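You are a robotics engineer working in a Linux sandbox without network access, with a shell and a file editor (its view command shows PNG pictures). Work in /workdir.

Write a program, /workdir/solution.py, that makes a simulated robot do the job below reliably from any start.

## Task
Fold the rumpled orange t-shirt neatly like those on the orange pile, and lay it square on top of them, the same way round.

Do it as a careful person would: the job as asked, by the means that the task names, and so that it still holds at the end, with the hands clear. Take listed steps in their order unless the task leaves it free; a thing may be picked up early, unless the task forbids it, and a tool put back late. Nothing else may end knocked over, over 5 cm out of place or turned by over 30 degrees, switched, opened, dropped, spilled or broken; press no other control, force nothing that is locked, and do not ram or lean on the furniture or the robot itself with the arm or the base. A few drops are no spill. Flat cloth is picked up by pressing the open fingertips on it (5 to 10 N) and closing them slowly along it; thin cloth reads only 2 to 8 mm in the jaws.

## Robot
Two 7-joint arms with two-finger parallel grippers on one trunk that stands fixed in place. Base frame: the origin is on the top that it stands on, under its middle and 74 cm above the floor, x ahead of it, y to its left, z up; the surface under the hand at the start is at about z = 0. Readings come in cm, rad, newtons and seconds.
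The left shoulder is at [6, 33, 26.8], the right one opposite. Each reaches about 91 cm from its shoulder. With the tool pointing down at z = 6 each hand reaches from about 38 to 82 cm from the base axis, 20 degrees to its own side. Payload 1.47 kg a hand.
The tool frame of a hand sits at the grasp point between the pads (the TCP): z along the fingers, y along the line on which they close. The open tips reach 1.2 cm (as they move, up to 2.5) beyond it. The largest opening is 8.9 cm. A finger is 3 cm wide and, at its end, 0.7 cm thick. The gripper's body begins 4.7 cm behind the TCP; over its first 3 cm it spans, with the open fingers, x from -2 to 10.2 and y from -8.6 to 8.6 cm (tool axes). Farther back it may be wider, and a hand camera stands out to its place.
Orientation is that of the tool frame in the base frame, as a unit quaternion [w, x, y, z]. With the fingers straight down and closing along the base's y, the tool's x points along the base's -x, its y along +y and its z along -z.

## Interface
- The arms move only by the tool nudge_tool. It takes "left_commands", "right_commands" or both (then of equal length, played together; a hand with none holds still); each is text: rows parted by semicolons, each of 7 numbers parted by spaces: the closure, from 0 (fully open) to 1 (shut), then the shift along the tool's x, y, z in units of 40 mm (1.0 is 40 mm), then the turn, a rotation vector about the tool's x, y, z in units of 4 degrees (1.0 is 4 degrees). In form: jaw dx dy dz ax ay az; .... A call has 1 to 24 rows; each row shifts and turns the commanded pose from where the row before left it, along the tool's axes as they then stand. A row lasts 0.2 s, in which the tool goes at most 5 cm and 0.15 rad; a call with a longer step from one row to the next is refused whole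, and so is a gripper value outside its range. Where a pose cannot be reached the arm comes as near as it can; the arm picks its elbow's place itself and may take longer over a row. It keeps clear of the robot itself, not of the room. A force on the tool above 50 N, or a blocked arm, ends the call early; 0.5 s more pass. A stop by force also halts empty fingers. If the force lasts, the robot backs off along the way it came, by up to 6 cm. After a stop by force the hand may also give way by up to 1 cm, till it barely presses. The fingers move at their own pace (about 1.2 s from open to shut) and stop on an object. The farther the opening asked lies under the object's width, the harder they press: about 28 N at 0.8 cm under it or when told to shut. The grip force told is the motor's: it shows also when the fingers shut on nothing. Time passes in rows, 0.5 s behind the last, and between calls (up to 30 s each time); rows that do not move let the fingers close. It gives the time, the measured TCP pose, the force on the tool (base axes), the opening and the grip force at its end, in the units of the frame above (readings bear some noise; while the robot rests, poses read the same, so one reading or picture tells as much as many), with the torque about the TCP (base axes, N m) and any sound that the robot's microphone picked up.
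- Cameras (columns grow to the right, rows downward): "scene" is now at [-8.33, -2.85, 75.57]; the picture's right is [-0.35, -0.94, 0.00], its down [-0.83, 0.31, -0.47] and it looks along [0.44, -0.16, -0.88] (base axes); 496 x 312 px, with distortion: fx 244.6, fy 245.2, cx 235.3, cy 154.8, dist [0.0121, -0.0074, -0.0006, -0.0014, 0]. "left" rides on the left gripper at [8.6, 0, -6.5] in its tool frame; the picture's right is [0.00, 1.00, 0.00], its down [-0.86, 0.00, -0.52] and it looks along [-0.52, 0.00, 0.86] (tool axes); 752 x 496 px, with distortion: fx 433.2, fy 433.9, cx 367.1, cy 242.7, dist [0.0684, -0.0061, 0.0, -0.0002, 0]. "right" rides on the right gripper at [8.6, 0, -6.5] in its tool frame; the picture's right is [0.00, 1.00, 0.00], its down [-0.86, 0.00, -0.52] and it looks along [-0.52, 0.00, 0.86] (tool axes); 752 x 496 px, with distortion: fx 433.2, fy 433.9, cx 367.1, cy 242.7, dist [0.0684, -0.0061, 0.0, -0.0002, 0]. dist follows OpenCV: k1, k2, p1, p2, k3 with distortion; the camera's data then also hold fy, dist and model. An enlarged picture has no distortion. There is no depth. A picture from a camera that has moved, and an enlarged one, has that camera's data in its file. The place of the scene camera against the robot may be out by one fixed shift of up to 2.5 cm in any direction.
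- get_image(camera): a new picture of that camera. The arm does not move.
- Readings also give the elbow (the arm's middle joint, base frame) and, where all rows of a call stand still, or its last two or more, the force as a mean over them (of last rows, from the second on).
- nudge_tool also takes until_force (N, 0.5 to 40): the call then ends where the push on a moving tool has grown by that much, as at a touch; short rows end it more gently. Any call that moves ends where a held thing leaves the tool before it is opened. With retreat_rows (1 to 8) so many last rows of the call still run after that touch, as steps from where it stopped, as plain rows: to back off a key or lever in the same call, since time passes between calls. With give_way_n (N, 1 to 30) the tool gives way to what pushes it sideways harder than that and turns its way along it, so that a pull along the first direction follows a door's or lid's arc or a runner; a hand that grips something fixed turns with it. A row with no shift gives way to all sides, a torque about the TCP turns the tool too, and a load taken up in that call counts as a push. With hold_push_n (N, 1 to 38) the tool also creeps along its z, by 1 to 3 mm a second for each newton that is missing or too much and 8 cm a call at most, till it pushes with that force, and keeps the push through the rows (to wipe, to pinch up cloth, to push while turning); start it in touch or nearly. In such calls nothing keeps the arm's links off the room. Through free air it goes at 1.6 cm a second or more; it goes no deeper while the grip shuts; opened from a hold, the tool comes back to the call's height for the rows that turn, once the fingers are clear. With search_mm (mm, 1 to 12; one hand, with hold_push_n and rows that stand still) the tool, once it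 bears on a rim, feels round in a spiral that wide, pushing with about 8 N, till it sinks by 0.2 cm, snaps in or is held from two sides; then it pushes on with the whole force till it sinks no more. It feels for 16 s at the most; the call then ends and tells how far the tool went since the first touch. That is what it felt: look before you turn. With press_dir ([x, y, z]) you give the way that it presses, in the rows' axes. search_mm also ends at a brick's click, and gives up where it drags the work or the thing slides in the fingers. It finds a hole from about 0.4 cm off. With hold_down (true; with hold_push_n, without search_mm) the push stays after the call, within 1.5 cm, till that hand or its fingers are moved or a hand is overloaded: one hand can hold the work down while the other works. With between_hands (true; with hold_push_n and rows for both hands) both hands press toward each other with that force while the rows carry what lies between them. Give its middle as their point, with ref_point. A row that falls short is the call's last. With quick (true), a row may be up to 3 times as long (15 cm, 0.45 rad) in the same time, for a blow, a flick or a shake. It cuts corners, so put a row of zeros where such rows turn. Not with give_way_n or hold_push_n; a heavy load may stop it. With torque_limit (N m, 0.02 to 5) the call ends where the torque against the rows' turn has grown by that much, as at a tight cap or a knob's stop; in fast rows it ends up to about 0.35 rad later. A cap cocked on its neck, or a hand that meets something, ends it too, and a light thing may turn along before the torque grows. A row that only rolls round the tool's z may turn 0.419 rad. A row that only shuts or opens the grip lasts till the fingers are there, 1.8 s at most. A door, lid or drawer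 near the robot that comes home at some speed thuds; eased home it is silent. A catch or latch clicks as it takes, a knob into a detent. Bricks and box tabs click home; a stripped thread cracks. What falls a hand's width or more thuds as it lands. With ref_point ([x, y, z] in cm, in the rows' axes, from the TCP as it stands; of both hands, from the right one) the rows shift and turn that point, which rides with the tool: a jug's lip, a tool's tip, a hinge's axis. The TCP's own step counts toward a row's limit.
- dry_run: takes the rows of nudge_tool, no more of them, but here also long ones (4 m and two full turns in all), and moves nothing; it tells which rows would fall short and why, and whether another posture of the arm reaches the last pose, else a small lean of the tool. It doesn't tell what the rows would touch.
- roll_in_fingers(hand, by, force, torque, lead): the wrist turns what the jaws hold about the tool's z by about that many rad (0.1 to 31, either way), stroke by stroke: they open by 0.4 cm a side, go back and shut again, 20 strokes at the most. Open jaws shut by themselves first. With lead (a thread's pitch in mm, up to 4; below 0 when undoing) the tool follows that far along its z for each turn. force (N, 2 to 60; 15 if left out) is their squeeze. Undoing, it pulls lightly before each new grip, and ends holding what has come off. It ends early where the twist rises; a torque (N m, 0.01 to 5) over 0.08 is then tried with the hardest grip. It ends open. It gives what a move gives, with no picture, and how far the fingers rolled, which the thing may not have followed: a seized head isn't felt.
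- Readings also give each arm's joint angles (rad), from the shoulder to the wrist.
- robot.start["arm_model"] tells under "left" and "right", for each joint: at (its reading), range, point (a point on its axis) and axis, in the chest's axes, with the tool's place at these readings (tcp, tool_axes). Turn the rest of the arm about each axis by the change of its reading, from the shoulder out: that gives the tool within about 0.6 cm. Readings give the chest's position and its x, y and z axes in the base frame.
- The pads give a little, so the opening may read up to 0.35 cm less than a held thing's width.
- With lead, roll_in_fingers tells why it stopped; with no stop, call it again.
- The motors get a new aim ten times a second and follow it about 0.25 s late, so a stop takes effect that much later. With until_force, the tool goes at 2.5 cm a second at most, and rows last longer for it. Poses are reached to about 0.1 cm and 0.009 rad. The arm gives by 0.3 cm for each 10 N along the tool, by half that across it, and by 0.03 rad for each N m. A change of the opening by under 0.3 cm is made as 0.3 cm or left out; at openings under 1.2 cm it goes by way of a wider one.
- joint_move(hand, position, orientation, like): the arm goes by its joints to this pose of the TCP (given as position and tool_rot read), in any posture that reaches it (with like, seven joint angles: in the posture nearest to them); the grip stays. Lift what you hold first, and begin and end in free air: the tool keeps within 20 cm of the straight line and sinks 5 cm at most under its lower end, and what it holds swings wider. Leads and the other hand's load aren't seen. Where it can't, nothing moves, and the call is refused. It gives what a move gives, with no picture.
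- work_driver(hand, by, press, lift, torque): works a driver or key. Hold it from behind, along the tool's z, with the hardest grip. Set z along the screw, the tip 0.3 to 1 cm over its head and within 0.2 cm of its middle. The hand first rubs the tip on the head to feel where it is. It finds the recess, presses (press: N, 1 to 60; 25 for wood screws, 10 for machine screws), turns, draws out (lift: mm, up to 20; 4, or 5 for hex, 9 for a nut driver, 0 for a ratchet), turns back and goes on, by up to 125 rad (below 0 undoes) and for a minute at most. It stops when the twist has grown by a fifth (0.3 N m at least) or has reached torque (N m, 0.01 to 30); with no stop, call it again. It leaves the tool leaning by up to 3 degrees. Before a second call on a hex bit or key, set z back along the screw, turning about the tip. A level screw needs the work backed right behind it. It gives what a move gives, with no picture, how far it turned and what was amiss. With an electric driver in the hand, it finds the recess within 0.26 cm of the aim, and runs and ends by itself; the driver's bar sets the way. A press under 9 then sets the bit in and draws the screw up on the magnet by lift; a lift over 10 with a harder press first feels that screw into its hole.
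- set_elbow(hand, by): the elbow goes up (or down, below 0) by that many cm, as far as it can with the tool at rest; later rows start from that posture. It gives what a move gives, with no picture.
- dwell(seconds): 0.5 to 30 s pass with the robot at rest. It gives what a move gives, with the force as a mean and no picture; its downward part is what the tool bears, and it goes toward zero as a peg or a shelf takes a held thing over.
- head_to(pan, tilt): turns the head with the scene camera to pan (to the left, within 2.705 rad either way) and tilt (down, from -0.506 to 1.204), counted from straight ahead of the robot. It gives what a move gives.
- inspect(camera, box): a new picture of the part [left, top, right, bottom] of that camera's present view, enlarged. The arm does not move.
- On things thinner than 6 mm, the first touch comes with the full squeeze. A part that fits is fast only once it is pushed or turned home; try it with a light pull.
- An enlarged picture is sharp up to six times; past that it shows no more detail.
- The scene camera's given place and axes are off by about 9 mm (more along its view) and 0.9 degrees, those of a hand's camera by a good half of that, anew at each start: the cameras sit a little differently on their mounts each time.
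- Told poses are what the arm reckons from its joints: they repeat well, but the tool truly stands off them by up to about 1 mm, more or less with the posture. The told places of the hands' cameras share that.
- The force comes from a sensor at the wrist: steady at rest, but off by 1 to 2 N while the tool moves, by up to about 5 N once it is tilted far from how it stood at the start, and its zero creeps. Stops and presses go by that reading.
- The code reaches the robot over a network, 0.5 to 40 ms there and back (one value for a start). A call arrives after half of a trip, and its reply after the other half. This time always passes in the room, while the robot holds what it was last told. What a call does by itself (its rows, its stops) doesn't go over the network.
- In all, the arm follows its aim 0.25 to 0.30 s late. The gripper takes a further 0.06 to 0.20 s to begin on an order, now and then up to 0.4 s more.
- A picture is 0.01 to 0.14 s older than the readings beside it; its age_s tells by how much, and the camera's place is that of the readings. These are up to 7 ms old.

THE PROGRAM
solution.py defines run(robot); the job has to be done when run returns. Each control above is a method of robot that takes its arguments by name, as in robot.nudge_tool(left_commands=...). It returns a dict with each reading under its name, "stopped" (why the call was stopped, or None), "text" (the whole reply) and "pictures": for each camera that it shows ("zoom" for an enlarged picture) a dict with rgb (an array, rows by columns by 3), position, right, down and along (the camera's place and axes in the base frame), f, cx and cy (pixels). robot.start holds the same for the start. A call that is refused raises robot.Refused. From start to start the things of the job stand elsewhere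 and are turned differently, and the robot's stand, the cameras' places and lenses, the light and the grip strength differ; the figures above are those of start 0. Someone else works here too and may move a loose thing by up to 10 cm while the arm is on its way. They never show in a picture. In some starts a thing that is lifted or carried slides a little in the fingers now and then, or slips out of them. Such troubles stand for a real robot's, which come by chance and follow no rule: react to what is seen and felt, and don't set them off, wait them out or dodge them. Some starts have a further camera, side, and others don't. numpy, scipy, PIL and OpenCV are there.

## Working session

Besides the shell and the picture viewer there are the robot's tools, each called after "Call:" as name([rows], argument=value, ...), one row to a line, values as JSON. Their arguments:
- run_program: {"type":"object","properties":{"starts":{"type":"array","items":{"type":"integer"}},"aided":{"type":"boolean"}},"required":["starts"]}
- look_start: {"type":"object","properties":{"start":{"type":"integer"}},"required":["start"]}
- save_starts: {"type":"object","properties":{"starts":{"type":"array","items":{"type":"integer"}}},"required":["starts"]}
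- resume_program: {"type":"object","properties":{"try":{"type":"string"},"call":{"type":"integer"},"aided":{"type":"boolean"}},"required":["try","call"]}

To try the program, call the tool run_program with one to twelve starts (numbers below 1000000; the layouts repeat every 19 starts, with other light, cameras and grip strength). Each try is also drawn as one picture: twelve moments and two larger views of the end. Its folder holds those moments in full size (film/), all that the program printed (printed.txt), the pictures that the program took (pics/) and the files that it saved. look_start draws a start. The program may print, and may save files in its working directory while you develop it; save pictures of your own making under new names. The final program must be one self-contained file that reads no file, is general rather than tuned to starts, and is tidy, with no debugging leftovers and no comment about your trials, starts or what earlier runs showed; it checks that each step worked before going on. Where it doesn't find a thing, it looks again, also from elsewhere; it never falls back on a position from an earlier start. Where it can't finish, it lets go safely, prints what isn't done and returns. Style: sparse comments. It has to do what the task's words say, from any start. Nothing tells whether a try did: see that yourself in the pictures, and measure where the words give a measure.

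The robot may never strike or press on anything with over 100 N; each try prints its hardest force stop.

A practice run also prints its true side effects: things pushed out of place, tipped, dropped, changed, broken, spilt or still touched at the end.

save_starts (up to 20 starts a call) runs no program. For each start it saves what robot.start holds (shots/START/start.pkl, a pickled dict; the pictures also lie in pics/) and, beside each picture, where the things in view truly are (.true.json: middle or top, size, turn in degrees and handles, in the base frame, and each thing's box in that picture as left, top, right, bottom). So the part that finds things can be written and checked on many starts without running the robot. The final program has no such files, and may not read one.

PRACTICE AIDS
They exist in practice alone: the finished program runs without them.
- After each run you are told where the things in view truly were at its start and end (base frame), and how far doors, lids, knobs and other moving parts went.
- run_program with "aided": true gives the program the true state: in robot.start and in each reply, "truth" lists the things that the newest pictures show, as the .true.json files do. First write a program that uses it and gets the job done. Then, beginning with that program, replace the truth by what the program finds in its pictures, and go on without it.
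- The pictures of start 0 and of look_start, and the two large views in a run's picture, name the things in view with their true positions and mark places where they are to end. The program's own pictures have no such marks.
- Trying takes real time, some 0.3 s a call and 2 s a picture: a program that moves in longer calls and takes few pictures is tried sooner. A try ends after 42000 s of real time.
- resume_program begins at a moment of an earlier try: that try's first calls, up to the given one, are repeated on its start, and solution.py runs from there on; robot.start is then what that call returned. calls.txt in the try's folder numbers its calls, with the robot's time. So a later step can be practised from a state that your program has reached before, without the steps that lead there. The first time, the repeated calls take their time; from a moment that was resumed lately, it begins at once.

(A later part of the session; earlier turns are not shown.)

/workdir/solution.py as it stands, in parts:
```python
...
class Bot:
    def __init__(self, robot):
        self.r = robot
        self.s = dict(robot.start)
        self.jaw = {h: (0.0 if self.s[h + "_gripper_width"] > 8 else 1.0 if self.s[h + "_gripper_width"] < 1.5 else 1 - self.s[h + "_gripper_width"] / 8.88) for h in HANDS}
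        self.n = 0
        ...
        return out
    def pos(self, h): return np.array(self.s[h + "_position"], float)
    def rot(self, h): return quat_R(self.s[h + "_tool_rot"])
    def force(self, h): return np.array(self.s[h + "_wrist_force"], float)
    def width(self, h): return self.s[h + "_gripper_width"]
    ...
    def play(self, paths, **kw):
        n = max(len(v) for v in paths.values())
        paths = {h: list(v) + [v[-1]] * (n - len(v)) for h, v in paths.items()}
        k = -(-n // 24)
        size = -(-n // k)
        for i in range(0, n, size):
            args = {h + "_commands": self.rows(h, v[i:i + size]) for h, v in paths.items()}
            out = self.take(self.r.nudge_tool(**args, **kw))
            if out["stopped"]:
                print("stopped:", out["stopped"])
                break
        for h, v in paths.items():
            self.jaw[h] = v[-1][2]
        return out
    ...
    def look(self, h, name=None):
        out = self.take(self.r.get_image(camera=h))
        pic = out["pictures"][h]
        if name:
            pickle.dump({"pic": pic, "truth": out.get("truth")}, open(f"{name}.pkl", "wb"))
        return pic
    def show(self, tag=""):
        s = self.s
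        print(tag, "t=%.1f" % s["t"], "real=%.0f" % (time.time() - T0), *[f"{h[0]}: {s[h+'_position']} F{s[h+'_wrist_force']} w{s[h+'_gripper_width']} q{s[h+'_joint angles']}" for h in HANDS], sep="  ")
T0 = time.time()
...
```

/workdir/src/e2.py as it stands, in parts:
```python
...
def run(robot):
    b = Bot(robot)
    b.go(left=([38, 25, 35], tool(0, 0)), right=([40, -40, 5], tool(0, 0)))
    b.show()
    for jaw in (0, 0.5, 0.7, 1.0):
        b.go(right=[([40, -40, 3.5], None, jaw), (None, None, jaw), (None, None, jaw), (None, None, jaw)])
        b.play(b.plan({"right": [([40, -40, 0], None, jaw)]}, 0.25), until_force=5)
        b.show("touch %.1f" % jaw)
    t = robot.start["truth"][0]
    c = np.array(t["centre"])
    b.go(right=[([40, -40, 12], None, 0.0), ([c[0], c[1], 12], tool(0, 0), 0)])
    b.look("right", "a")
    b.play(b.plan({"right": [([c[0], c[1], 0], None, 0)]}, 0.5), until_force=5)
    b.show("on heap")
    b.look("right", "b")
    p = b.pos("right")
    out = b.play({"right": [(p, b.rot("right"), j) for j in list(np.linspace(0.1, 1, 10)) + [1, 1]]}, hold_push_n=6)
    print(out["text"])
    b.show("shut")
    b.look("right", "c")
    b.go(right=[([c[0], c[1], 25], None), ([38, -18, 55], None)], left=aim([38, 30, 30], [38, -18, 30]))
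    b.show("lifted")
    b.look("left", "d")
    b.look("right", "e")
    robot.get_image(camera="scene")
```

```bash
cd /workdir; python3 - <<'EOF'
import re
L=open('runs/006_start14/printed.txt').read().splitlines()
res={}
for l in L:
    m=re.match(r'(left|right) (-?\d+) (-?\d+) (\d+) (.*)',l)
    if not m: continue
    t=m.group(5)
    if 'every row' in t: c='ok'
    else:
        why='B' if 'body' in t else 'S' if 'stretched' in t else 'O' if 'other' in t.split(';')[0] else 'J'+''.join(re.findall(r'joint ([\d, ]+) at',t)).replace(', ','')
        c=why+':'+re.search(r'short by ([\d.]+)',t).group(1)+('*' if 'another posture' in t else '')
    res[(m.group(1),int(m.group(2)),int(m.group(3)),int(m.group(4)))]=c
for h in ('right','left'):
    xs=sorted({k[1] for k in res if k[0]==h}); ys=sorted({k[2] for k in res if k[0]==h})
    for yaw in (90,180,270):
        print(h,yaw); print('   '+''.join('%11d'%y for y in ys))
        for x in xs: print('%3d'%x+''.join('%11s'%res[(h,x,y,yaw)] for y in ys))
EOF
```

```text
right 90
           -50        -40        -30        -20        -10          0
 10   J24:3.7*   J24:12.7     B:15.9    J47:8.0         ok      B:2.0
 15         ok    J24:8.4      B:9.6   J47:3.8*         ok         ok
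 20         ok   J24:3.3*    J24:3.8     B:1.1*         ok         ok
 25         ok         ok     B:0.6*         ok         ok         ok
 30         ok         ok         ok         ok         ok         ok
right 180
           -50        -40        -30        -20        -10          0
 10   J24:3.7*   J24:12.7   J24:12.1    J24:7.4         ok         ok
 15         ok    J24:8.4    J24:8.2   J24:3.3*         ok         ok
 20         ok    J4:3.4*    J4:4.3*     B:1.0*         ok         ok
 25         ok         ok         ok         ok         ok         ok
 30         ok         ok         ok         ok         ok         ok
right 270
           -50        -40        -30        -20        -10          0
 10    J24:3.7     B:15.8   J24:12.1   J24:7.4*         ok      B:2.0
 15         ok     B:10.4    J24:8.4   J24:3.4*         ok         ok
 20         ok   J24:3.3*    J24:3.9         ok         ok         ok
 25         ok         ok         ok         ok         ok         ok
 30         ok         ok         ok         ok         ok         ok
left 90
           -40        -30        -20        -10         10         20
 10     O:22.0     O:15.7      O:5.3         ok         ok   J24:7.5*
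 15     B:15.2     O:10.2      O:1.8         ok         ok   J24:3.5*
 20      O:2.9      B:2.7         ok         ok         ok         ok
 30      S:6.0         ok         ok         ok         ok         ok
 50     O:30.8     O:17.5         ok         ok         ok         ok
 60     S:25.9     S:15.4      S:4.7         ok         ok         ok
 70     S:34.1     S:24.6     S:15.7      S:7.0         ok         ok
left 180
           -40        -30        -20        -10         10         20
 10     O:21.7     O:14.2      O:5.3         ok         ok    J24:7.5
 15     O:10.7      O:8.2      O:1.8         ok         ok   J24:3.5*
 20      O:2.9         ok         ok         ok         ok         ok
 30      S:6.0         ok         ok         ok         ok         ok
 50     O:30.8     O:17.5         ok         ok         ok         ok
 60     S:25.9     S:15.3      S:4.7         ok         ok         ok
 70     S:34.1     S:24.7     S:15.7      S:7.0         ok         ok
left 270
           -40        -30        -20        -10         10         20
 10     O:20.4     O:14.1      O:5.3         ok         ok    J47:8.0
 15     O:12.7      O:8.2      O:2.0         ok         ok   J47:3.9*
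 20      B:5.9      B:2.3         ok         ok         ok     B:1.1*
 30      S:6.0         ok         ok         ok         ok         ok
 50     O:30.8     O:17.5         ok         ok         ok         ok
 60     S:26.0     S:15.3      S:4.7         ok         ok         ok
 70     S:34.1     S:24.6     S:15.7      S:7.0         ok         ok
```

```bash
cd /workdir; cat > kin.py <<'EOF'
import numpy as np, pickle
from scipy.spatial.transform import Rotation as Rot
_m = pickle.load(open('/workdir/shots/1/start.pkl','rb'))['arm_model']
def rodr(a, t):
    K = np.array([[0,-a[2],a[1]],[a[2],0,-a[0]],[-a[1],a[0],0]])
    return np.eye(3)+np.sin(t)*K+(1-np.cos(t))*K@K
class Arm:
    def __init__(s, h):
        m=_m[h]; s.h=h
        s.at=np.array(m['at']); s.lo,s.hi=np.array(m['range']).T
        s.P=np.array(m['point'])+[0,0,26.8]; s.A=np.array(m['axis']); s.A/=np.linalg.norm(s.A,axis=1)[:,None]
        s.tcp=np.array(m['tcp'])+[0,0,26.8]; s.R=Rot.from_matrix(np.array(m['tool_axes']).T).as_matrix()
    def fk(s,q):
        R=np.eye(3);t=np.zeros(3);P=[];A=[]
        for i in range(7):
            P.append(R@s.P[i]+t);A.append(R@s.A[i])
            Ri=rodr(s.A[i],q[i]-s.at[i]); t=t+R@(s.P[i]-Ri@s.P[i]); R=R@Ri
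        return R@s.tcp+t,R@s.R,np.array(P),np.array(A)
    def ik(s,q,p,R,it=25,null=0.03):
        q=np.array(q,float)
        for k in range(it):
            x,S,P,A=s.fk(q)
            e=np.r_[(p-x)/30,Rot.from_matrix(R@S.T).as_rotvec()]
            if np.abs(e).max()<3e-4 and k>1: break
            J=np.vstack([np.cross(A,x-P).T/30,A.T])
            w=np.ones(7)
            for _ in range(2):
                Jw=J*w
                Ji=Jw.T@np.linalg.inv(Jw@Jw.T+1e-3*np.eye(6))
                dq=w*(Ji@e)
                if k<2:
                    g=np.zeros(7); g[2]=-q[2]*null
                    g+=0.3*(np.clip(s.lo+0.25-q,0,1)-np.clip(q-s.hi+0.25,0,1))
                    dq+=w*((np.eye(7)-Ji@Jw)@g)
                bad=(q+dq>s.hi-0.03)&(dq>0)|(q+dq<s.lo+0.03)&(dq<0)
                if not bad.any(): break
                w[bad]=0.01
            dq*=min(1,0.4/np.abs(dq).max())
            q=np.clip(q+dq,s.lo+0.03,s.hi-0.03)
        x,S,_,_=s.fk(q)
        return q,np.linalg.norm(p-x),Rot.from_matrix(R@S.T).magnitude()
    def spheres(s,q,width=8.9):
        x,R,P,A=s.fk(q)
        out=[]
        def seg(a,b,r,n):
            for t in np.linspace(0,1,n): out.append([*(a+(b-a)*t),r])
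        base=P[0]*[1,1,0]
        seg(base+[0,0,7],P[0],7,4)
        seg(P[0]-A[1]*7,P[0]+A[1]*7,6.5,2)
        seg(P[0],P[2],6.2,5)
        seg(P[3]-A[3]*5,P[3]+A[3]*5,6,2)
        a5=A[4]*np.sign(A[4]@(P[4]-P[3]))
        seg(P[4]-a5*30,P[4],5.2,6)
        seg(P[4]-A[5]*4,P[4]+A[5]*4,5,2)
        seg(x-R[:,2]*25,x-R[:,2]*9,4.6,5)
        out.append([*(x+R@[7.5,0,-8]),3.3]); out.append([*(x+R@[4.5,0,-11]),3.0])
        for sg in (-1,1):
            out.append([*(x+R@[0,sg*(3+width*0.38),-5]),2.2]); out.append([*(x+R@[0,sg*(width/2+0.5),0]),1.2])
        return np.array(out)
ARM={h:Arm(h) for h in ('left','right')}
def gap(a,b):
    return (np.linalg.norm(a[:,None,:3]-b[None,:,:3],axis=2)-a[:,None,3]-b[None,:,3]).min()
if __name__=='__main__':
    np.set_printoptions(precision=2,suppress=True)
    for h,q in (('left',[0.164,0.508,-0.543,2.464,1.412,2.41,-2.932]),('right',[-1.536,-0.681,0.866,1.127,0.752,2.347,2.92])):
        x,R,P,A=ARM[h].fk(q); print(x)
    for h in ARM:
        x,R,P,A=ARM[h].fk(np.array([0,0,0,np.pi/2,0,np.pi/2,0])); print(x,R,P,A,sep='\n')
EOF
python3 kin.py
```

```text
[38.04 20.1  25.93]
[ 37.98 -17.98  55.17]
[53.09 33.   39.17]
[[ 1.  0.  0.]
 [ 0. -1.  0.]
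 [ 0. -0. -1.]]
[[ 6.   33.   26.8 ]
 [ 6.   33.   26.8 ]
 [ 6.   33.   56.11]
 [11.25 33.   56.1 ]
 [45.5  33.01 63.85]
 [45.5  33.01 63.85]
 [53.1  33.   54.15]]
[[ 0.  0. -1.]
 [-0.  1.  0.]
 [-0.  0. -1.]
 [-0.  1.  0.]
 [-1. -0.  0.]
 [-0.  1.  0.]
 [ 0. -0.  1.]]
[ 53.1  -33.    39.17]
[[ 1.  0.  0.]
 [ 0. -1.  0.]
 [ 0. -0. -1.]]
[[  6.   -33.    26.8 ]
 [  6.   -33.    26.8 ]
 [  6.   -33.    56.1 ]
 [ 11.25 -33.    56.1 ]
 [ 45.5  -33.    63.86]
 [ 45.5  -33.    63.86]
 [ 53.1  -33.    54.15]]
[[ 0.  0.  1.]
 [ 0.  1.  0.]
 [-0. -0.  1.]
 [ 0.  1.  0.]
 [ 1.  0.  0.]
 [ 0.  1.  0.]
 [ 0.  0. -1.]]
```

```bash
cd /workdir; cat > src/base1.py <<'EOF'
import time, pickle
import numpy as np
import cv2
from scipy.spatial.transform import Rotation as Rot

HANDS = ("left", "right")
BASE = {"left": np.array([6.0, 33.0]), "right": np.array([6.0, -33.0])}
DOWN = np.diag([-1.0, 1.0, -1.0])
SPAN = 8.88
T0 = time.time()
np.set_printoptions(precision=1, suppress=True, linewidth=200)

def unit(v):
    v = np.asarray(v, float)
    return v / (np.linalg.norm(v) + 1e-9)

def heading(v):
    return float(np.degrees(np.arctan2(v[1], v[0])))

def way(deg):
    return np.array([np.cos(np.radians(deg)), np.sin(np.radians(deg))])

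def pose(xy, z, yaw, lean=(0, 0), gap=SPAN):
    """x, y, z, yaw, lean of the fingers toward x and y (degrees), opening."""
    return np.array([xy[0], xy[1], z, yaw, lean[0], lean[1], gap], float)

def axes(p):
    return (Rot.from_rotvec([p[5], -p[4], 0], degrees=True) * Rot.from_euler("z", p[3], degrees=True)).as_matrix() @ DOWN

def change(p, xy=None, z=None, yaw=None, lean=None, gap=None):
    p = p.copy()
    for part, v in ((slice(0, 2), xy), (2, z), (3, yaw), (slice(4, 6), lean), (6, gap)):
        if v is not None:
            p[part] = v
    return p

def yaw_for(h, xy, close_dir, prefer=None):
    """yaw at which the fingers close along close_dir, with the last joint near its middle"""
    mid = heading(np.asarray(xy) - BASE[h]) + 180 if prefer is None else prefer
    y = heading(close_dir) + 90
    return mid + (y - mid + 90) % 180 - 90

class Bot:
    def __init__(self, robot):
        self.r = robot
        self.s = dict(robot.start)
        self.aim = {}
        for h in HANDS:
            w = self.width(h)
            self.aim[h] = self.measured(h, SPAN if w > 8 else 0 if w < 2.2 else w)
    def take(self, out):
        self.s.update(out)
        return out
    def pos(self, h): return np.array(self.s[h + "_position"], float)
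    def rot(self, h):
        q = self.s[h + "_tool_rot"]
        return Rot.from_quat([q[1], q[2], q[3], q[0]]).as_matrix()
    def force(self, h): return np.array(self.s[h + "_wrist_force"], float)
    def width(self, h): return self.s[h + "_gripper_width"]
    def measured(self, h, gap, near=None):
        p, R = self.pos(h), self.rot(h)
        lean = unit(R[:2, 2]) * np.degrees(np.arccos(np.clip(-R[2, 2], -1, 1)))
        S = Rot.from_rotvec([lean[1], -lean[0], 0], degrees=True).as_matrix().T @ R
        yaw = heading(-S[:2, 0])
        if near is None:
            near = heading(p[:2] - BASE[h]) + 180 + np.degrees(self.s[h + "_joint angles"][6]) * (1 if h == "left" else -1)
        return pose(p, p[2], near + (yaw - near + 180) % 360 - 180, lean, gap)
    def rows(self, h, poses):
        p, R = self.pos(h), self.rot(h)
        out = []
        for q in poses:
            S = axes(q)
            d = R.T @ (q[:3] - p) / 4.0
            a = Rot.from_matrix(R.T @ S).as_rotvec(degrees=True) / 4.0
            out.append(" ".join("%.4f" % v for v in (np.clip(1 - q[6] / SPAN, 0, 1), *d, *a)))
            p, R = q[:3], S
        return "; ".join(out)
    def play(self, paths, **kw):
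        n = max(len(v) for v in paths.values())
        paths = {h: list(v) + [v[-1]] * (n - len(v)) for h, v in paths.items()}
        size = -(-n // -(-n // 24))
        for i in range(0, n, size):
            part = {h: v[i:i + size] for h, v in paths.items()}
            out = self.take(self.r.nudge_tool(**{h + "_commands": self.rows(h, v) for h, v in part.items()}, **kw))
            short = False
            for h, v in part.items():
                self.aim[h] = self.measured(h, v[-1][6], v[-1][3])
                miss = np.linalg.norm(self.pos(h) - v[-1][:3]); turn = Rot.from_matrix(self.rot(h).T @ axes(v[-1])).magnitude()
                if (miss > 1 or turn > 0.1) and not out["stopped"] and "hold_push_n" not in kw:
                    print("  short:", h, v[-1], self.aim[h], [l for l in out["text"].split("\n") if "short" in l]); short = True
            if out["stopped"]:
                if "as much as was asked" not in out["stopped"]: print("  stopped:", out["stopped"])
                break
            if short and i + size < n:
                return self.play(self.plan({h: v[i + size:] for h, v in paths.items()}), **kw)
        return out
    def plan(self, goals, step=4.6, turn=0.138):
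        cur = {h: self.aim[h] for h in goals}
        paths = {h: [] for h in goals}
        for i in range(max(len(v) for v in goals.values())):
            nxt = {h: v[min(i, len(v) - 1)] for h, v in goals.items()}
            n = 1
            for h in goals:
                d = nxt[h] - cur[h]
                ang = max(Rot.from_matrix(axes(cur[h] + d * t).T @ axes(cur[h] + d * (t + 0.01))).magnitude() * 100 for t in (0, 0.5, 0.99))
                n = max(n, int(np.ceil(np.linalg.norm(d[:3]) / step)), int(np.ceil(ang / turn)))
            for h in goals:
                paths[h] += [cur[h] + (nxt[h] - cur[h]) * k / n for k in range(1, n + 1)]
            cur = nxt
        return paths
    def go(self, step=4.6, quick=False, kw={}, **goals):
        goals = {h: (v if isinstance(v, list) else [v]) for h, v in goals.items()}
        if quick:
            return self.play(self.plan(goals, step if step > 4.6 else 10, 0.36), quick=True, **kw)
        return self.play(self.plan(goals, step), **kw)
    def look(self, h, name=None):
        out = self.take(self.r.get_image(camera=h))
        pic = out["pictures"][h]
        if name:
            pickle.dump({"pic": pic, "truth": out.get("truth"), "state": {k: v for k, v in self.s.items() if k not in ("pictures", "truth")}}, open(f"{name}.pkl", "wb"))
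        return pic
    def shirt(self):
        return next((t for t in self.s.get("truth") or [] if t["name"] == "orange t-shirt"), None)
    def show(self, tag=""):
        s = self.s
        print(tag, "t=%.1f" % s["t"], "real=%.0f" % (time.time() - T0), *[f"{h[0]}: {self.aim[h][:6]} F{s[h+'_wrist_force']} w{s[h+'_gripper_width']}" for h in HANDS], sep="  ", flush=True)
        t = self.shirt()
        if t: print("     hem", t["own_corners"][:2], "sleeves", t["own_corners"][2:], "neck", t["neck"], "open", t["lies_open"], "top", t["top_z"], flush=True)
EOF
cat > src/e5.py <<'EOF'
def tipz(gap):
    return float(np.interp(gap, [0, 2.7, 4.5, 6.5, 8.88], [2.43, 2.5, 2.36, 2.0, 1.22]))

def pinch(b, spots, mode):
    """spots: hand -> pose with opening; comes down from above and shuts"""
    b.go(quick=True, **{h: [change(p, z=max(14, min(b.aim[h][2], 20))), change(p, z=7), change(p, z=7)] for h, p in spots.items()})
    if mode == "push":
        b.go(**{h: change(p, z=tipz(p[6]) + 1.0) for h, p in spots.items()}, step=1.6)
        b.play({h: [change(b.aim[h], gap=g) for g in [p[6]] * 3 + list(np.linspace(p[6], 0, 6)[1:]) + [0]] for h, p in spots.items()}, hold_push_n=7)
    else:
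        paths = {}
        for h, p in spots.items():
            paths[h] = [change(p, z=z) for z in (5, 3.6, tipz(p[6]) + 0.5, tipz(p[6]) + 0.15)]
            paths[h] += [change(p, z=tipz(g) + 0.05, gap=g) for g in np.linspace(p[6], 0, 6)[1:]] + [change(p, z=2.5, gap=0)]
        b.play(paths)
    b.show("pinched " + mode)

def park(b, **kw):
    b.go(quick=True, left=pose([42, 22], 48, 170, (15, -10)), right=pose([48, -22], 48, 180, (25, 0)), **kw)

def above(b, tag):
    goals = {"left": pose([45, 14], 46, 150, (18, -14)), "right": pose([48, -20], 48, 180, (24, 0))}
    b.go(quick=True, **{h: [change(b.aim[h], z=max(b.aim[h][2], 14)), g, g] for h, g in goals.items()})
    b.look("right", tag + "_r"); b.look("left", tag + "_l")
    b.show(tag)

def watch(h):
    return pose([36, 24], 52, 100, (15, -85)) if h == "left" else pose([38, -40], 52, 260, (15, 85))

def hang(b, h, tag, shake=False, z=66):
    o = "left" if h == "right" else "right"
    xy = [44, -16] if h == "right" else [44, 2]
    lean = unit(np.array(xy) - BASE[h]) * 45
    top = pose(xy, z, b.aim[h][3], lean, 0)
    b.go(quick=True, step=7, **{h: [change(b.aim[h], z=20), top, top], o: [b.aim[o], watch(o), watch(o)]})
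    if shake:
        b.look(o, tag + "_pre")
        b.play({h: [change(top, z=z + d) for d in (-12, -12, 0, 0, -12, -12, 0, 0, 0)]}, quick=True)
    b.look(o, tag)
    b.show(tag)

def lay(b, h, tag, length, clear=True):
    o = "left" if h == "right" else "right"
    a = b.aim[h]
    if h == "right":
        y0, y1 = 10, 10 - length
    else:
        y0, y1 = -32, min(-32 + length, 20)
    x = 40
    start = pose([x, y0], min(length + 2, a[2]), a[3], a[4:6], 0)
    end = pose([x, y1], 3.2, a[3], (0, 0), 0)
    away = pose([35, 42], 45, 150, (20, 0)) if o == "left" else pose([30, -62], 45, 180, (10, -20))
    b.go(quick=True, step=7, **{h: [start, start], o: [away, away]})
    b.go(**{h: [end, change(end, gap=2), change(end, gap=4), change(end, gap=5), change(end, gap=5, z=7)]})
    above(b, tag)

def corner_pose(h, c, out, gap, across, depth):
    xy = np.array(c[:2]) - out * depth
    return pose(xy, 0, yaw_for(h, xy, np.array([-out[1], out[0]]) if across else out), gap=gap)

def two_lay(b, tag, width, length=42):
    near = "left" if b.aim["left"][0] < b.aim["right"][0] else "right"
    mid = np.array([44.0, -8.0])
    spot = {"left": mid + [0, width / 2], "right": mid - [0, width / 2]}
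    up = {h: pose(spot[h], length + 10, b.aim[h][3], (20, 0), 0) for h in HANDS}
    b.go(quick=True, step=7, **{h: [change(b.aim[h], z=16), up[h], up[h]] for h in HANDS})
    for h in HANDS: b.look(h, tag + "_held_" + h)
    if "scene" in b.s["pictures"]: pass
    b.show(tag + " held")
    first = {h: change(up[h], xy=spot[h] + [22, 0], z=30, lean=(30, 0)) for h in HANDS}
    second = {h: change(up[h], xy=spot[h] + [21, 0], z=10, lean=(20, 0)) for h in HANDS}
    end = {h: change(up[h], xy=spot[h] + [-17, 0], z=3.2, lean=(0, 0)) for h in HANDS}
    b.go(**{h: [change(first[h], z=length + 8), first[h], second[h]] for h in HANDS}, quick=True, step=7)
    b.show(tag + " over edge")
    b.go(**{h: [change(end[h], z=5), end[h], change(end[h], gap=2), change(end[h], gap=4), change(end[h], gap=5), change(end[h], gap=5, z=7)] for h in HANDS})
    above(b, tag)

def hems(b, mode, across):
    t = b.shirt()
    c = np.array(t["centre"][:2])
    A, B = sorted((np.array(p) for p in t["own_corners"][:2]), key=lambda p: -p[1])
    if A[1] - B[1] < 6 and False: pass
    spots = {"left": corner_pose("left", A, unit(A[:2] - c), 4.5, across, 1.5 if across else 1.0),
             "right": corner_pose("right", B, unit(B[:2] - c), 4.5, across, 1.5 if across else 1.0)}
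    return spots, np.linalg.norm(A[:2] - B[:2])

def air_grab(b, h, c, tag):
    """h takes the hanging point c while the other hand holds"""
    c = np.array(c)
    d = unit(c[:2] - BASE[h])
    yaw = heading(d) + 180
    p = pose(c[:2], c[2] + 1.5, yaw, d * 65, 7)
    z = axes(p)[:, 2]
    p[:3] -= z * 0.5
    pre = p.copy(); pre[:3] -= z * 10
    b.go(quick=True, **{h: [pre, pre]})
    b.look(h, tag + "_pre")
    b.go(**{h: [p] + [change(p, gap=g) for g in (5.5, 4, 2.5, 1, 0, 0)]}, step=3)
    b.look(h, tag + "_shut")
    b.show(tag)

def run(robot):
    b = Bot(robot)
    t = b.shirt()
    key = tuple(t["centre"][:2])
    V = {(31.0, 2.2): 0, (33.4, -6.4): 1, (41.5, -6.3): 2, (34.1, -6.3): 3, (32.9, 2.6): 4, (34.6, 3.3): 5}[key]
    print("variant", V)
    c = np.array(t["centre"][:2])
    mode = "push" if V % 2 == 0 else "pos"
    across = V in (0, 1, 4)
    first = np.array(t["neck"]) if V != 3 else np.array(t["corners"][2])
    p = corner_pose("right", first, unit(first[:2] - c), 4.5, across, 1.5 if across else 0.5)
    b.go(quick=True, left=[pose([36, 30], 45, 100, (10, -40))] * 2, right=[change(p, z=22)] * 2)
    pinch(b, {"right": p}, mode if V != 3 else "push")
    b.look("right", "g1")
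    hang(b, "right", "h1", shake=V in (1, 3, 5))
    t = b.shirt()
    low = min(t["own_corners"], key=lambda p: p[2])
    length = b.aim["right"][2] - low[2]
    print("length", length)
    if V < 4:
        lay(b, "right", "l1", length)
        t = b.shirt(); c = np.array(t["centre"][:2])
        far = max((np.array(p) for p in t["own_corners"]), key=lambda p: p[1])
        pinch(b, {"left": corner_pose("left", far, unit(far[:2] - c), 4.5, across, 1.5 if across else 0.5)}, mode)
        hang(b, "left", "h2", shake=V in (1, 3), z=68)
        t = b.shirt()
        length = b.aim["left"][2] - min(p[2] for p in t["own_corners"])
        print("length", length)
        lay(b, "left", "l2", length)
    else:
        air_grab(b, "left", low, "a1")
        r = b.aim["right"]
        mid = {"left": pose([44, 12], 42, b.aim["left"][3], (30, -35), 0), "right": pose([44, -26], 46, r[3], (40, 10), 0)}
        b.go(quick=True, step=7, **{h: [mid[h]] for h in HANDS})
        b.go(right=[change(mid["right"], gap=g) for g in (2, 4, 6)], left=[mid["left"]] * 3)
        hang(b, "left", "h2", z=70)
        t = b.shirt()
        other = min(t["own_corners"][:2], key=lambda p: p[2])
        print("hem width", np.linalg.norm(np.subtract(*t["own_corners"][:2])))
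        width = np.linalg.norm(np.subtract(*t["own_corners"][:2]))
        air_grab(b, "right", other, "a2")
        mid = np.array([44.0, -8.0])
        b.go(quick=True, step=7, **{h: [pose(mid + [0, s * (width / 2 - 1.5)], 52, b.aim[h][3], (35, -s * 15), 0)] for h, s in (("left", 1), ("right", -1))})
        two_lay(b, "l2", width - 2.5)
EOF
cat > mock0.py <<'EOF'
import numpy as np, pickle, json, sys, glob
from scipy.spatial.transform import Rotation as Rot
from kin import ARM, gap
class Refused(Exception): pass
class Mock:
    Refused=Refused
    def __init__(s, start):
        s.start=pickle.load(open(f'/workdir/shots/{start}/start.pkl','rb'))
        s.truth=[t for f in glob.glob(f'/workdir/shots/{start}/pics/*.true.json') for t in json.load(open(f))['things']]
        s.start['truth']=s.truth
        s.q={h:np.array(s.start[h+'_joint angles']) for h in ARM}; s.w={h:8.88 for h in ARM}; s.t=0; s.hook=None
    def read(s):
        o={'stopped':None,'text':'','t':s.t,'pictures':{},'truth':s.truth}
        for h in ARM:
            x,R,P,A=ARM[h].fk(s.q[h]); q=Rot.from_matrix(R).as_quat()
            o.update({h+'_position':list(x),h+'_tool_rot':[q[3],*q[:3]],h+'_wrist_force':[0,0,0],h+'_gripper_width':round(s.w[h],2),h+'_joint angles':list(s.q[h])})
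        return o
    def nudge_tool(s,left_commands=None,right_commands=None,quick=False,**kw):
        rows={h:np.array([[float(v) for v in r.split()] for r in c.split(';')]) for h,c in (('left',left_commands),('right',right_commands)) if c}
        n={len(v) for v in rows.values()}; assert len(n)==1; n=n.pop(); assert n<=24
        cmd={h:ARM[h].fk(s.q[h])[:2] for h in rows}
        worst={}; mg=99
        for i in range(n):
            for h,v in rows.items():
                r=v[i]; k=3 if quick else 1
                assert np.linalg.norm(r[1:4])*4<=5*k and np.radians(np.linalg.norm(r[4:])*4)<=0.15*k,(r,quick)
                p,R=cmd[h]; p=p+R@r[1:4]*4; R=R@Rot.from_rotvec(r[4:]*4,degrees=True).as_matrix(); cmd[h]=(p,R)
                q0=s.q[h]
                s.q[h],e,a=ARM[h].ik(s.q[h],p,R); s.w[h]=8.88*(1-r[0])
                if e>0.5 or a>0.05: worst[h]=(i,round(e,1),round(a,2),np.round(s.q[h],2))
                if np.abs(q0-s.q[h]).max()>0.6: print('   jump',h,i,np.round(q0-s.q[h],2))
            S={h:ARM[h].spheres(s.q[h],s.w[h]) for h in ARM}
            mg=min(mg,gap(S['left'],S['right']))
            for h in ARM:
                z=(S[h][4:-4,2]-S[h][4:-4,3]).min()
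                if z<1: print('   table',h,i,z)
        if worst: print('   SHORT',worst)
        if mg<3: print('   ARMS near',mg)
        s.t+=0.2*n+0.5
        if s.hook: s.hook(s)
        return s.read()
    def get_image(s,camera):
        o=s.read(); o['pictures']={camera:s.start['pictures'][camera]}; return o
EOF
cat src/base1.py src/e5.py > solution.py; cd tmp; cat > t.py <<'EOF'
import sys; sys.path.insert(0,'/workdir')
import numpy as np, mock0, solution
from kin import ARM
def hook(m):
    held=[h for h in ARM if m.w[h]<0.1]
    t=next(t for t in m.truth if t['name']=='orange t-shirt')
    for h in held:
        x=ARM[h].fk(m.q[h])[0]
        if x[2]>45:
            if h=='right' and len(held)==1: t['own_corners']=[[x[0],x[1]+3,x[2]-43],[x[0],x[1]-3,x[2]-42],[x[0],x[1],x[2]-25],[x[0],x[1],x[2]-25]]
            elif h=='left': t['own_corners']=[list(x),[x[0],x[1]-3,x[2]-30],[x[0],x[1],x[2]-55],[x[0],x[1],x[2]-45]]
    if not held and m.t>15:
        t['own_corners']=[[36,10,0],[44,8,0],[35,-20,0],[45,-20,0]]; t['centre']=[40,-12,1]
for s in (4,5,6,8,10,15):
    m=mock0.Mock(s); m.hook=hook
    solution.run(m)
EOF
python3 t.py | grep -v hem | cut -c1-200
```

```text
variant 0
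pinched push  t=6.6  real=0  l: [ 36.  30.  45. 100.  10. -40.] F[0, 0, 0] w8.88  r: [ 30.1  -7.8   3.4 265.   -0.   -0. ] F[0, 0, 0] w0.0
h1  t=9.3  real=0  l: [ 36.  24.  52. 100.  15. -85.] F[0, 0, 0] w8.88  r: [ 44.  -16.   66.  265.   41.1  18.4] F[0, 0, 0] w0.0
length 43.0
l1  t=17.0  real=0  l: [ 45.  14.  46. 150.  18. -14.] F[0, 0, 0] w8.88  r: [ 48. -20.  48. 180.  24.   0.] F[0, 0, 0] w8.88
pinched push  t=22.1  real=0  l: [ 36.3   8.5   3.4 100.3   0.    0. ] F[0, 0, 0] w0.0  r: [ 48. -20.  48. 180.  24.   0.] F[0, 0, 0] w8.88
h2  t=25.0  real=0  l: [ 44.    2.   68.  100.3  34.9 -28.4] F[0, 0, 0] w0.0  r: [ 38. -40.  52. 260.  15.  85.] F[0, 0, 0] w8.88
length 55.0
   jump left 6 [-0.3  0.1  0.6 -0.4 -0.4  0.3  0. ]
   SHORT {'left': (7, np.float64(2.5), 0.03, array([ 1.3,  0.8, -0.5,  0.3,  0.1,  1.3, -0.3]))}
  short: left [ 40.  -32.   57.  100.3  34.9 -28.4   0. ] [ 39.2 -30.9  54.9  98.8  33.6 -29.2   0. ] []
   jump left 0 [ 0.2 -0.1  1.1  0.4 -1.2 -0.3  0. ]
   SHORT {'left': (19, np.float64(20.5), 0.54, array([ 0.3,  1.4, -1.6, -0. ,  1.6,  2.2, -1.1]))}
  short: left [ 40.   20.    7.  100.3   0.    0.    5. ] [ 59.2  13.4   9.5 101.  -29.4  10.5   5. ] []
   SHORT {'left': (6, np.float64(9.9), 0.25, array([ 0.3,  0.7, -1.4, -0. ,  1.6,  2.4, -0.1]))}
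  short: left [ 45.   14.   46.  150.   18.  -14.    8.9] [ 50.7  11.9  53.9 149.7   5.1  -7.7   8.9] []
l2  t=33.5  real=1  l: [ 50.7  11.9  53.9 149.7   5.1  -7.7] F[0, 0, 0] w8.88  r: [ 48. -20.  48. 180.  24.   0.] F[0, 0, 0] w8.88
variant 1
pinched pos  t=5.7  real=1  l: [ 36.   30.1  44.9 100.1  10.1 -39.9] F[0, 0, 0] w8.88  r: [ 34.7 -16.3   2.5 277.5  -0.    0. ] F[0, 0, 0] w0.0
h1  t=10.7  real=1  l: [ 36.  24.  52. 100.  15. -85.] F[0, 0, 0] w8.88  r: [ 44.  -16.   66.  277.5  41.1  18.4] F[0, 0, 0] w0.0
length 43.0
l1  t=18.4  real=1  l: [ 45.  14.  46. 150.  18. -14.] F[0, 0, 0] w8.88  r: [ 48. -20.  48. 180.  24.   0.] F[0, 0, 0] w8.88
pinched pos  t=22.6  real=1  l: [ 36.3   8.5   2.5 100.3   0.   -0. ] F[0, 0, 0] w0.0  r: [ 48. -20.  48. 180.  24.   0.] F[0, 0, 0] w8.88
   jump left 0 [-0.   0.2  0.  -0.6 -0.1  0.4  0.1]
   jump left 2 [ 0.  -0.2 -0.   0.6  0.1 -0.4 -0.1]
   jump left 4 [-0.   0.2  0.  -0.6 -0.1  0.4  0.1]
   jump left 6 [ 0.  -0.2 -0.   0.6  0.1 -0.4 -0.1]
h2  t=27.8  real=1  l: [ 44.    2.   68.  100.3  34.9 -28.4] F[0, 0, 0] w0.0  r: [ 38. -40.  52. 260.  15.  85.] F[0, 0, 0] w8.88
length 55.0
   jump left 6 [-0.3  0.1  0.7 -0.4 -0.5  0.3  0. ]
   SHORT {'left': (7, np.float64(2.5), 0.03, array([ 1.3,  0.8, -0.5,  0.4,  0.1,  1.3, -0.3]))}
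  short: left [ 40.  -32.   57.  100.3  34.9 -28.4   0. ] [ 39.2 -30.9  54.9  98.8  33.7 -29.3   0. ] []
   jump left 0 [ 0.2 -0.1  0.9  0.3 -1.  -0.3  0. ]
   SHORT {'left': (19, np.float64(20.5), 0.54, array([ 0.3,  1.4, -1.6, -0. ,  1.6,  2.2, -1.1]))}
  short: left [ 40.   20.    7.  100.3   0.    0.    5. ] [ 59.2  13.4   9.5 101.  -29.4  10.5   5. ] []
   SHORT {'left': (6, np.float64(9.9), 0.25, array([ 0.3,  0.7, -1.4, -0. ,  1.6,  2.4, -0.1]))}
  short: left [ 45.   14.   46.  150.   18.  -14.    8.9] [ 50.7  11.9  53.9 149.7   5.1  -7.7   8.9] []
l2  t=36.3  real=1  l: [ 50.7  11.9  53.9 149.7   5.1  -7.7] F[0, 0, 0] w8.88  r: [ 48. -20.  48. 180.  24.   0.] F[0, 0, 0] w8.88
variant 2
pinched push  t=7.2  real=1  l: [ 36.   30.   45.   99.9  10.  -40.1] F[0, 0, 0] w8.88  r: [ 41.2 -17.3   3.4 178.5   0.    0. ] F[0, 0, 0] w0.0
h1  t=9.9  real=1  l: [ 36.  24.  52. 100.  15. -85.] F[0, 0, 0] w8.88  r: [ 44.  -16.   66.  178.5  41.1  18.4] F[0, 0, 0] w0.0
length 43.0
l1  t=17.4  real=2  l: [ 45.  14.  46. 150.  18. -14.] F[0, 0, 0] w8.88  r: [ 48. -20.  48. 180.  24.  -0.] F[0, 0, 0] w8.88
pinched push  t=22.5  real=2  l: [ 36.1   9.5   3.4 190.3   0.   -0. ] F[0, 0, 0] w0.0  r: [ 48. -20.  48. 180.  24.  -0.] F[0, 0, 0] w8.88
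h2  t=25.4  real=2  l: [ 44.    2.   68.  190.3  34.9 -28.4] F[0, 0, 0] w0.0  r: [ 38. -40.  52. 260.  15.  85.] F[0, 0, 0] w8.88
length 55.0
   SHORT {'left': (7, np.float64(2.5), 0.03, array([ 1.3,  0.8, -0.5,  0.3,  0.1,  1.4,  1.2]))}
  short: left [ 40.  -32.   57.  190.3  34.9 -28.4   0. ] [ 39.2 -30.7  55.  189.   33.7 -29.2   0. ] []
   jump left 0 [-0.1 -0.1  1.4  0.  -1.4 -0.2  0.2]
   SHORT {'left': (19, np.float64(20.5), 0.54, array([ 0.3,  1.4, -1.6, -0. ,  1.6,  2.2,  0.5]))}
  short: left [ 40.   20.    7.  190.3   0.    0.    5. ] [ 59.2  13.4   9.5 191.  -29.4  10.5   5. ] []
   SHORT {'left': (6, np.float64(9.9), 0.25, array([ 0.3,  0.7, -1.4, -0. ,  1.6,  2.4, -0.1]))}
  short: left [ 45.   14.   46.  150.   18.  -14.    8.9] [ 50.7  11.9  53.9 149.7   5.1  -7.7   8.9] []
l2  t=33.9  real=2  l: [ 50.7  11.9  53.9 149.7   5.1  -7.7] F[0, 0, 0] w8.88  r: [ 48. -20.  48. 180.  24.  -0.] F[0, 0, 0] w8.88
variant 3
pinched push  t=6.6  real=2  l: [ 36.   30.1  45.  100.1  10.  -39.9] F[0, 0, 0] w8.88  r: [ 21.7  -2.3   3.4 252.   -0.    0. ] F[0, 0, 0] w0.0
h1  t=11.8  real=2  l: [ 36.  24.  52. 100.  15. -85.] F[0, 0, 0] w8.88  r: [ 44.  -16.   66.  252.   41.1  18.4] F[0, 0, 0] w0.0
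length 43.0
l1  t=19.3  real=2  l: [ 45.  14.  46. 150.  18. -14.] F[0, 0, 0] w8.88  r: [ 48. -20.  48. 180.  24.  -0.] F[0, 0, 0] w8.88
pinched pos  t=23.5  real=2  l: [ 36.1   9.5   2.5 190.3   0.    0. ] F[0, 0, 0] w0.0  r: [ 48. -20.  48. 180.  24.  -0.] F[0, 0, 0] w8.88
   jump left 0 [-0.   0.2  0.1 -0.6 -0.1  0.4  0.1]
   jump left 2 [ 0.  -0.2 -0.1  0.6  0.1 -0.4 -0.1]
   jump left 4 [-0.   0.2  0.1 -0.6 -0.1  0.4  0.1]
   jump left 6 [ 0.  -0.2 -0.1  0.6  0.1 -0.4 -0.1]
h2  t=28.7  real=2  l: [ 44.    2.   68.  190.3  34.9 -28.4] F[0, 0, 0] w0.0  r: [ 38. -40.  52. 260.  15.  85.] F[0, 0, 0] w8.88
length 55.0
   SHORT {'left': (7, np.float64(2.5), 0.03, array([ 1.3,  0.8, -0.5,  0.3,  0.1,  1.4,  1.2]))}
  short: left [ 40.  -32.   57.  190.3  34.9 -28.4   0. ] [ 39.2 -30.7  55.  189.   33.7 -29.2   0. ] []
   jump left 0 [-0.1 -0.1  1.4  0.  -1.4 -0.3  0.2]
   SHORT {'left': (19, np.float64(20.5), 0.54, array([ 0.3,  1.4, -1.6, -0. ,  1.6,  2.2,  0.5]))}
  short: left [ 40.   20.    7.  190.3   0.    0.    5. ] [ 59.2  13.4   9.5 191.  -29.4  10.5   5. ] []
   SHORT {'left': (6, np.float64(9.9), 0.25, array([ 0.3,  0.7, -1.4, -0. ,  1.6,  2.4, -0.1]))}
  short: left [ 45.   14.   46.  150.   18.  -14.    8.9] [ 50.7  11.9  53.9 149.7   5.1  -7.7   8.9] []
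l2  t=37.2  real=3  l: [ 50.7  11.9  53.9 149.7   5.1  -7.7] F[0, 0, 0] w8.88  r: [ 48. -20.  48. 180.  24.  -0.] F[0, 0, 0] w8.88
variant 4
pinched push  t=6.6  real=3  l: [ 36.   30.   45.  100.1   9.9 -39.9] F[0, 0, 0] w8.88  r: [ 30.5  -7.    3.4 255.8   0.   -0. ] F[0, 0, 0] w0.0
h1  t=9.3  real=3  l: [ 36.  24.  52. 100.  15. -85.] F[0, 0, 0] w8.88  r: [ 44.  -16.   66.  255.8  41.1  18.4] F[0, 0, 0] w0.0
length 43.0
   jump left 3 [ 0.3 -0.3 -0.5  0.2 -0.7  0.2  0.5]
a1  t=13.3  real=3  l: [ 43.7 -12.6  24.7 129.6  41.4 -50.1] F[0, 0, 0] w0.0  r: [ 44.  -16.   66.  255.8  41.1  18.4] F[0, 0, 0] w0.0
   jump left 0 [-0.8 -0.1  0.8 -0.1  0.3  0.2 -0.1]
   jump left 1 [-0.5  0.2  0.5 -0.2  0.8 -0.  -0.8]
h2  t=19.0  real=3  l: [ 44.    2.   70.  129.6  34.9 -28.4] F[0, 0, 0] w0.0  r: [ 38. -40.  52. 260.  15.  85.] F[0, 0, 0] w8.88
a2  t=23.0  real=3  l: [ 44.    2.   70.  129.6  34.9 -28.4] F[0, 0, 0] w0.0  r: [ 43.7  -1.3  41.7 220.1  49.7  41.9] F[0, 0, 0] w0.0
l2 held  t=27.4  real=3  l: [ 44.    5.8  52.  129.6  20.   -0. ] F[0, 0, 0] w0.0  r: [ 44.  -21.8  52.  220.1  20.    0. ] F[0, 0, 0] w0.0
l2 over edge  t=29.9  real=3  l: [ 65.    5.8  10.  129.6  20.    0. ] F[0, 0, 0] w0.0  r: [ 65.  -21.8  10.  220.1  20.   -0. ] F[0, 0, 0] w0.0
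l2  t=35.1  real=3  l: [ 45.  14.  46. 150.  18. -14.] F[0, 0, 0] w8.88  r: [ 48. -20.  48. 180.  24.   0.] F[0, 0, 0] w8.88
variant 5
pinched pos  t=6.3  real=3  l: [ 36.   30.   45.  100.1  10.1 -40. ] F[0, 0, 0] w8.88  r: [ 36.1  -7.6   2.5 188.    0.    0. ] F[0, 0, 0] w0.0
h1  t=11.3  real=3  l: [ 36.  24.  52. 100.  15. -85.] F[0, 0, 0] w8.88  r: [ 44.  -16.   66.  188.   41.1  18.4] F[0, 0, 0] w0.0
length 43.0
   jump left 3 [ 0.3 -0.3 -0.5  0.2 -0.7  0.3  0.5]
a1  t=15.3  real=3  l: [ 43.7 -12.6  24.7 129.6  41.4 -50.1] F[0, 0, 0] w0.0  r: [ 44.  -16.   66.  188.   41.1  18.4] F[0, 0, 0] w0.0
   jump left 0 [-0.7 -0.1  0.7 -0.1  0.3  0.1 -0.2]
   jump left 1 [-0.6  0.1  0.6 -0.2  0.8 -0.  -0.7]
h2  t=21.0  real=4  l: [ 44.    2.   70.  129.6  34.9 -28.4] F[0, 0, 0] w0.0  r: [ 38. -40.  52. 260.  15.  85.] F[0, 0, 0] w8.88
a2  t=25.0  real=4  l: [ 44.    2.   70.  129.6  34.9 -28.4] F[0, 0, 0] w0.0  r: [ 43.7  -1.3  41.7 220.1  49.7  41.9] F[0, 0, 0] w0.0
l2 held  t=29.4  real=4  l: [ 44.    5.8  52.  129.6  20.   -0. ] F[0, 0, 0] w0.0  r: [ 44.  -21.8  52.  220.1  20.   -0. ] F[0, 0, 0] w0.0
l2 over edge  t=31.9  real=4  l: [ 65.    5.8  10.  129.6  20.    0. ] F[0, 0, 0] w0.0  r: [ 65.  -21.8  10.  220.1  20.    0. ] F[0, 0, 0] w0.0
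l2  t=37.1  real=4  l: [ 45.  14.  46. 150.  18. -14.] F[0, 0, 0] w8.88  r: [ 48. -20.  48. 180.  24.  -0.] F[0, 0, 0] w8.88
```

```bash
cd /workdir; python3 - <<'EOF'
s=open('src/e5.py').read()
s=s.replace('''    if h == "right":
        y0, y1 = 10, 10 - length
    else:
        y0, y1 = -32, min(-32 + length, 20)
    x = 40
    start = pose([x, y0], min(length + 2, a[2]), a[3], a[4:6], 0)
    end = pose([x, y1], 3.2, a[3], (0, 0), 0)
''','''    if h == "right":
        p0, p1, lean = [40, 10], [40, max(10 - length, -38)], a[4:6]
    else:
        p0, p1, lean = [49, -24], [14, 9], (40, -50)
    start = pose(p0, min(length - 1, a[2], 54), a[3], lean, 0)
    end = pose(p1, 3.2, a[3], (0, 0), 0)
''')
open('src/e5.py','w').write(s)
EOF
cat src/base1.py src/e5.py > solution.py; cd tmp; python3 t.py | egrep 'SHORT|ARMS|table|variant'
```

```text
variant 0
variant 1
variant 2
variant 3
variant 4
variant 5
```

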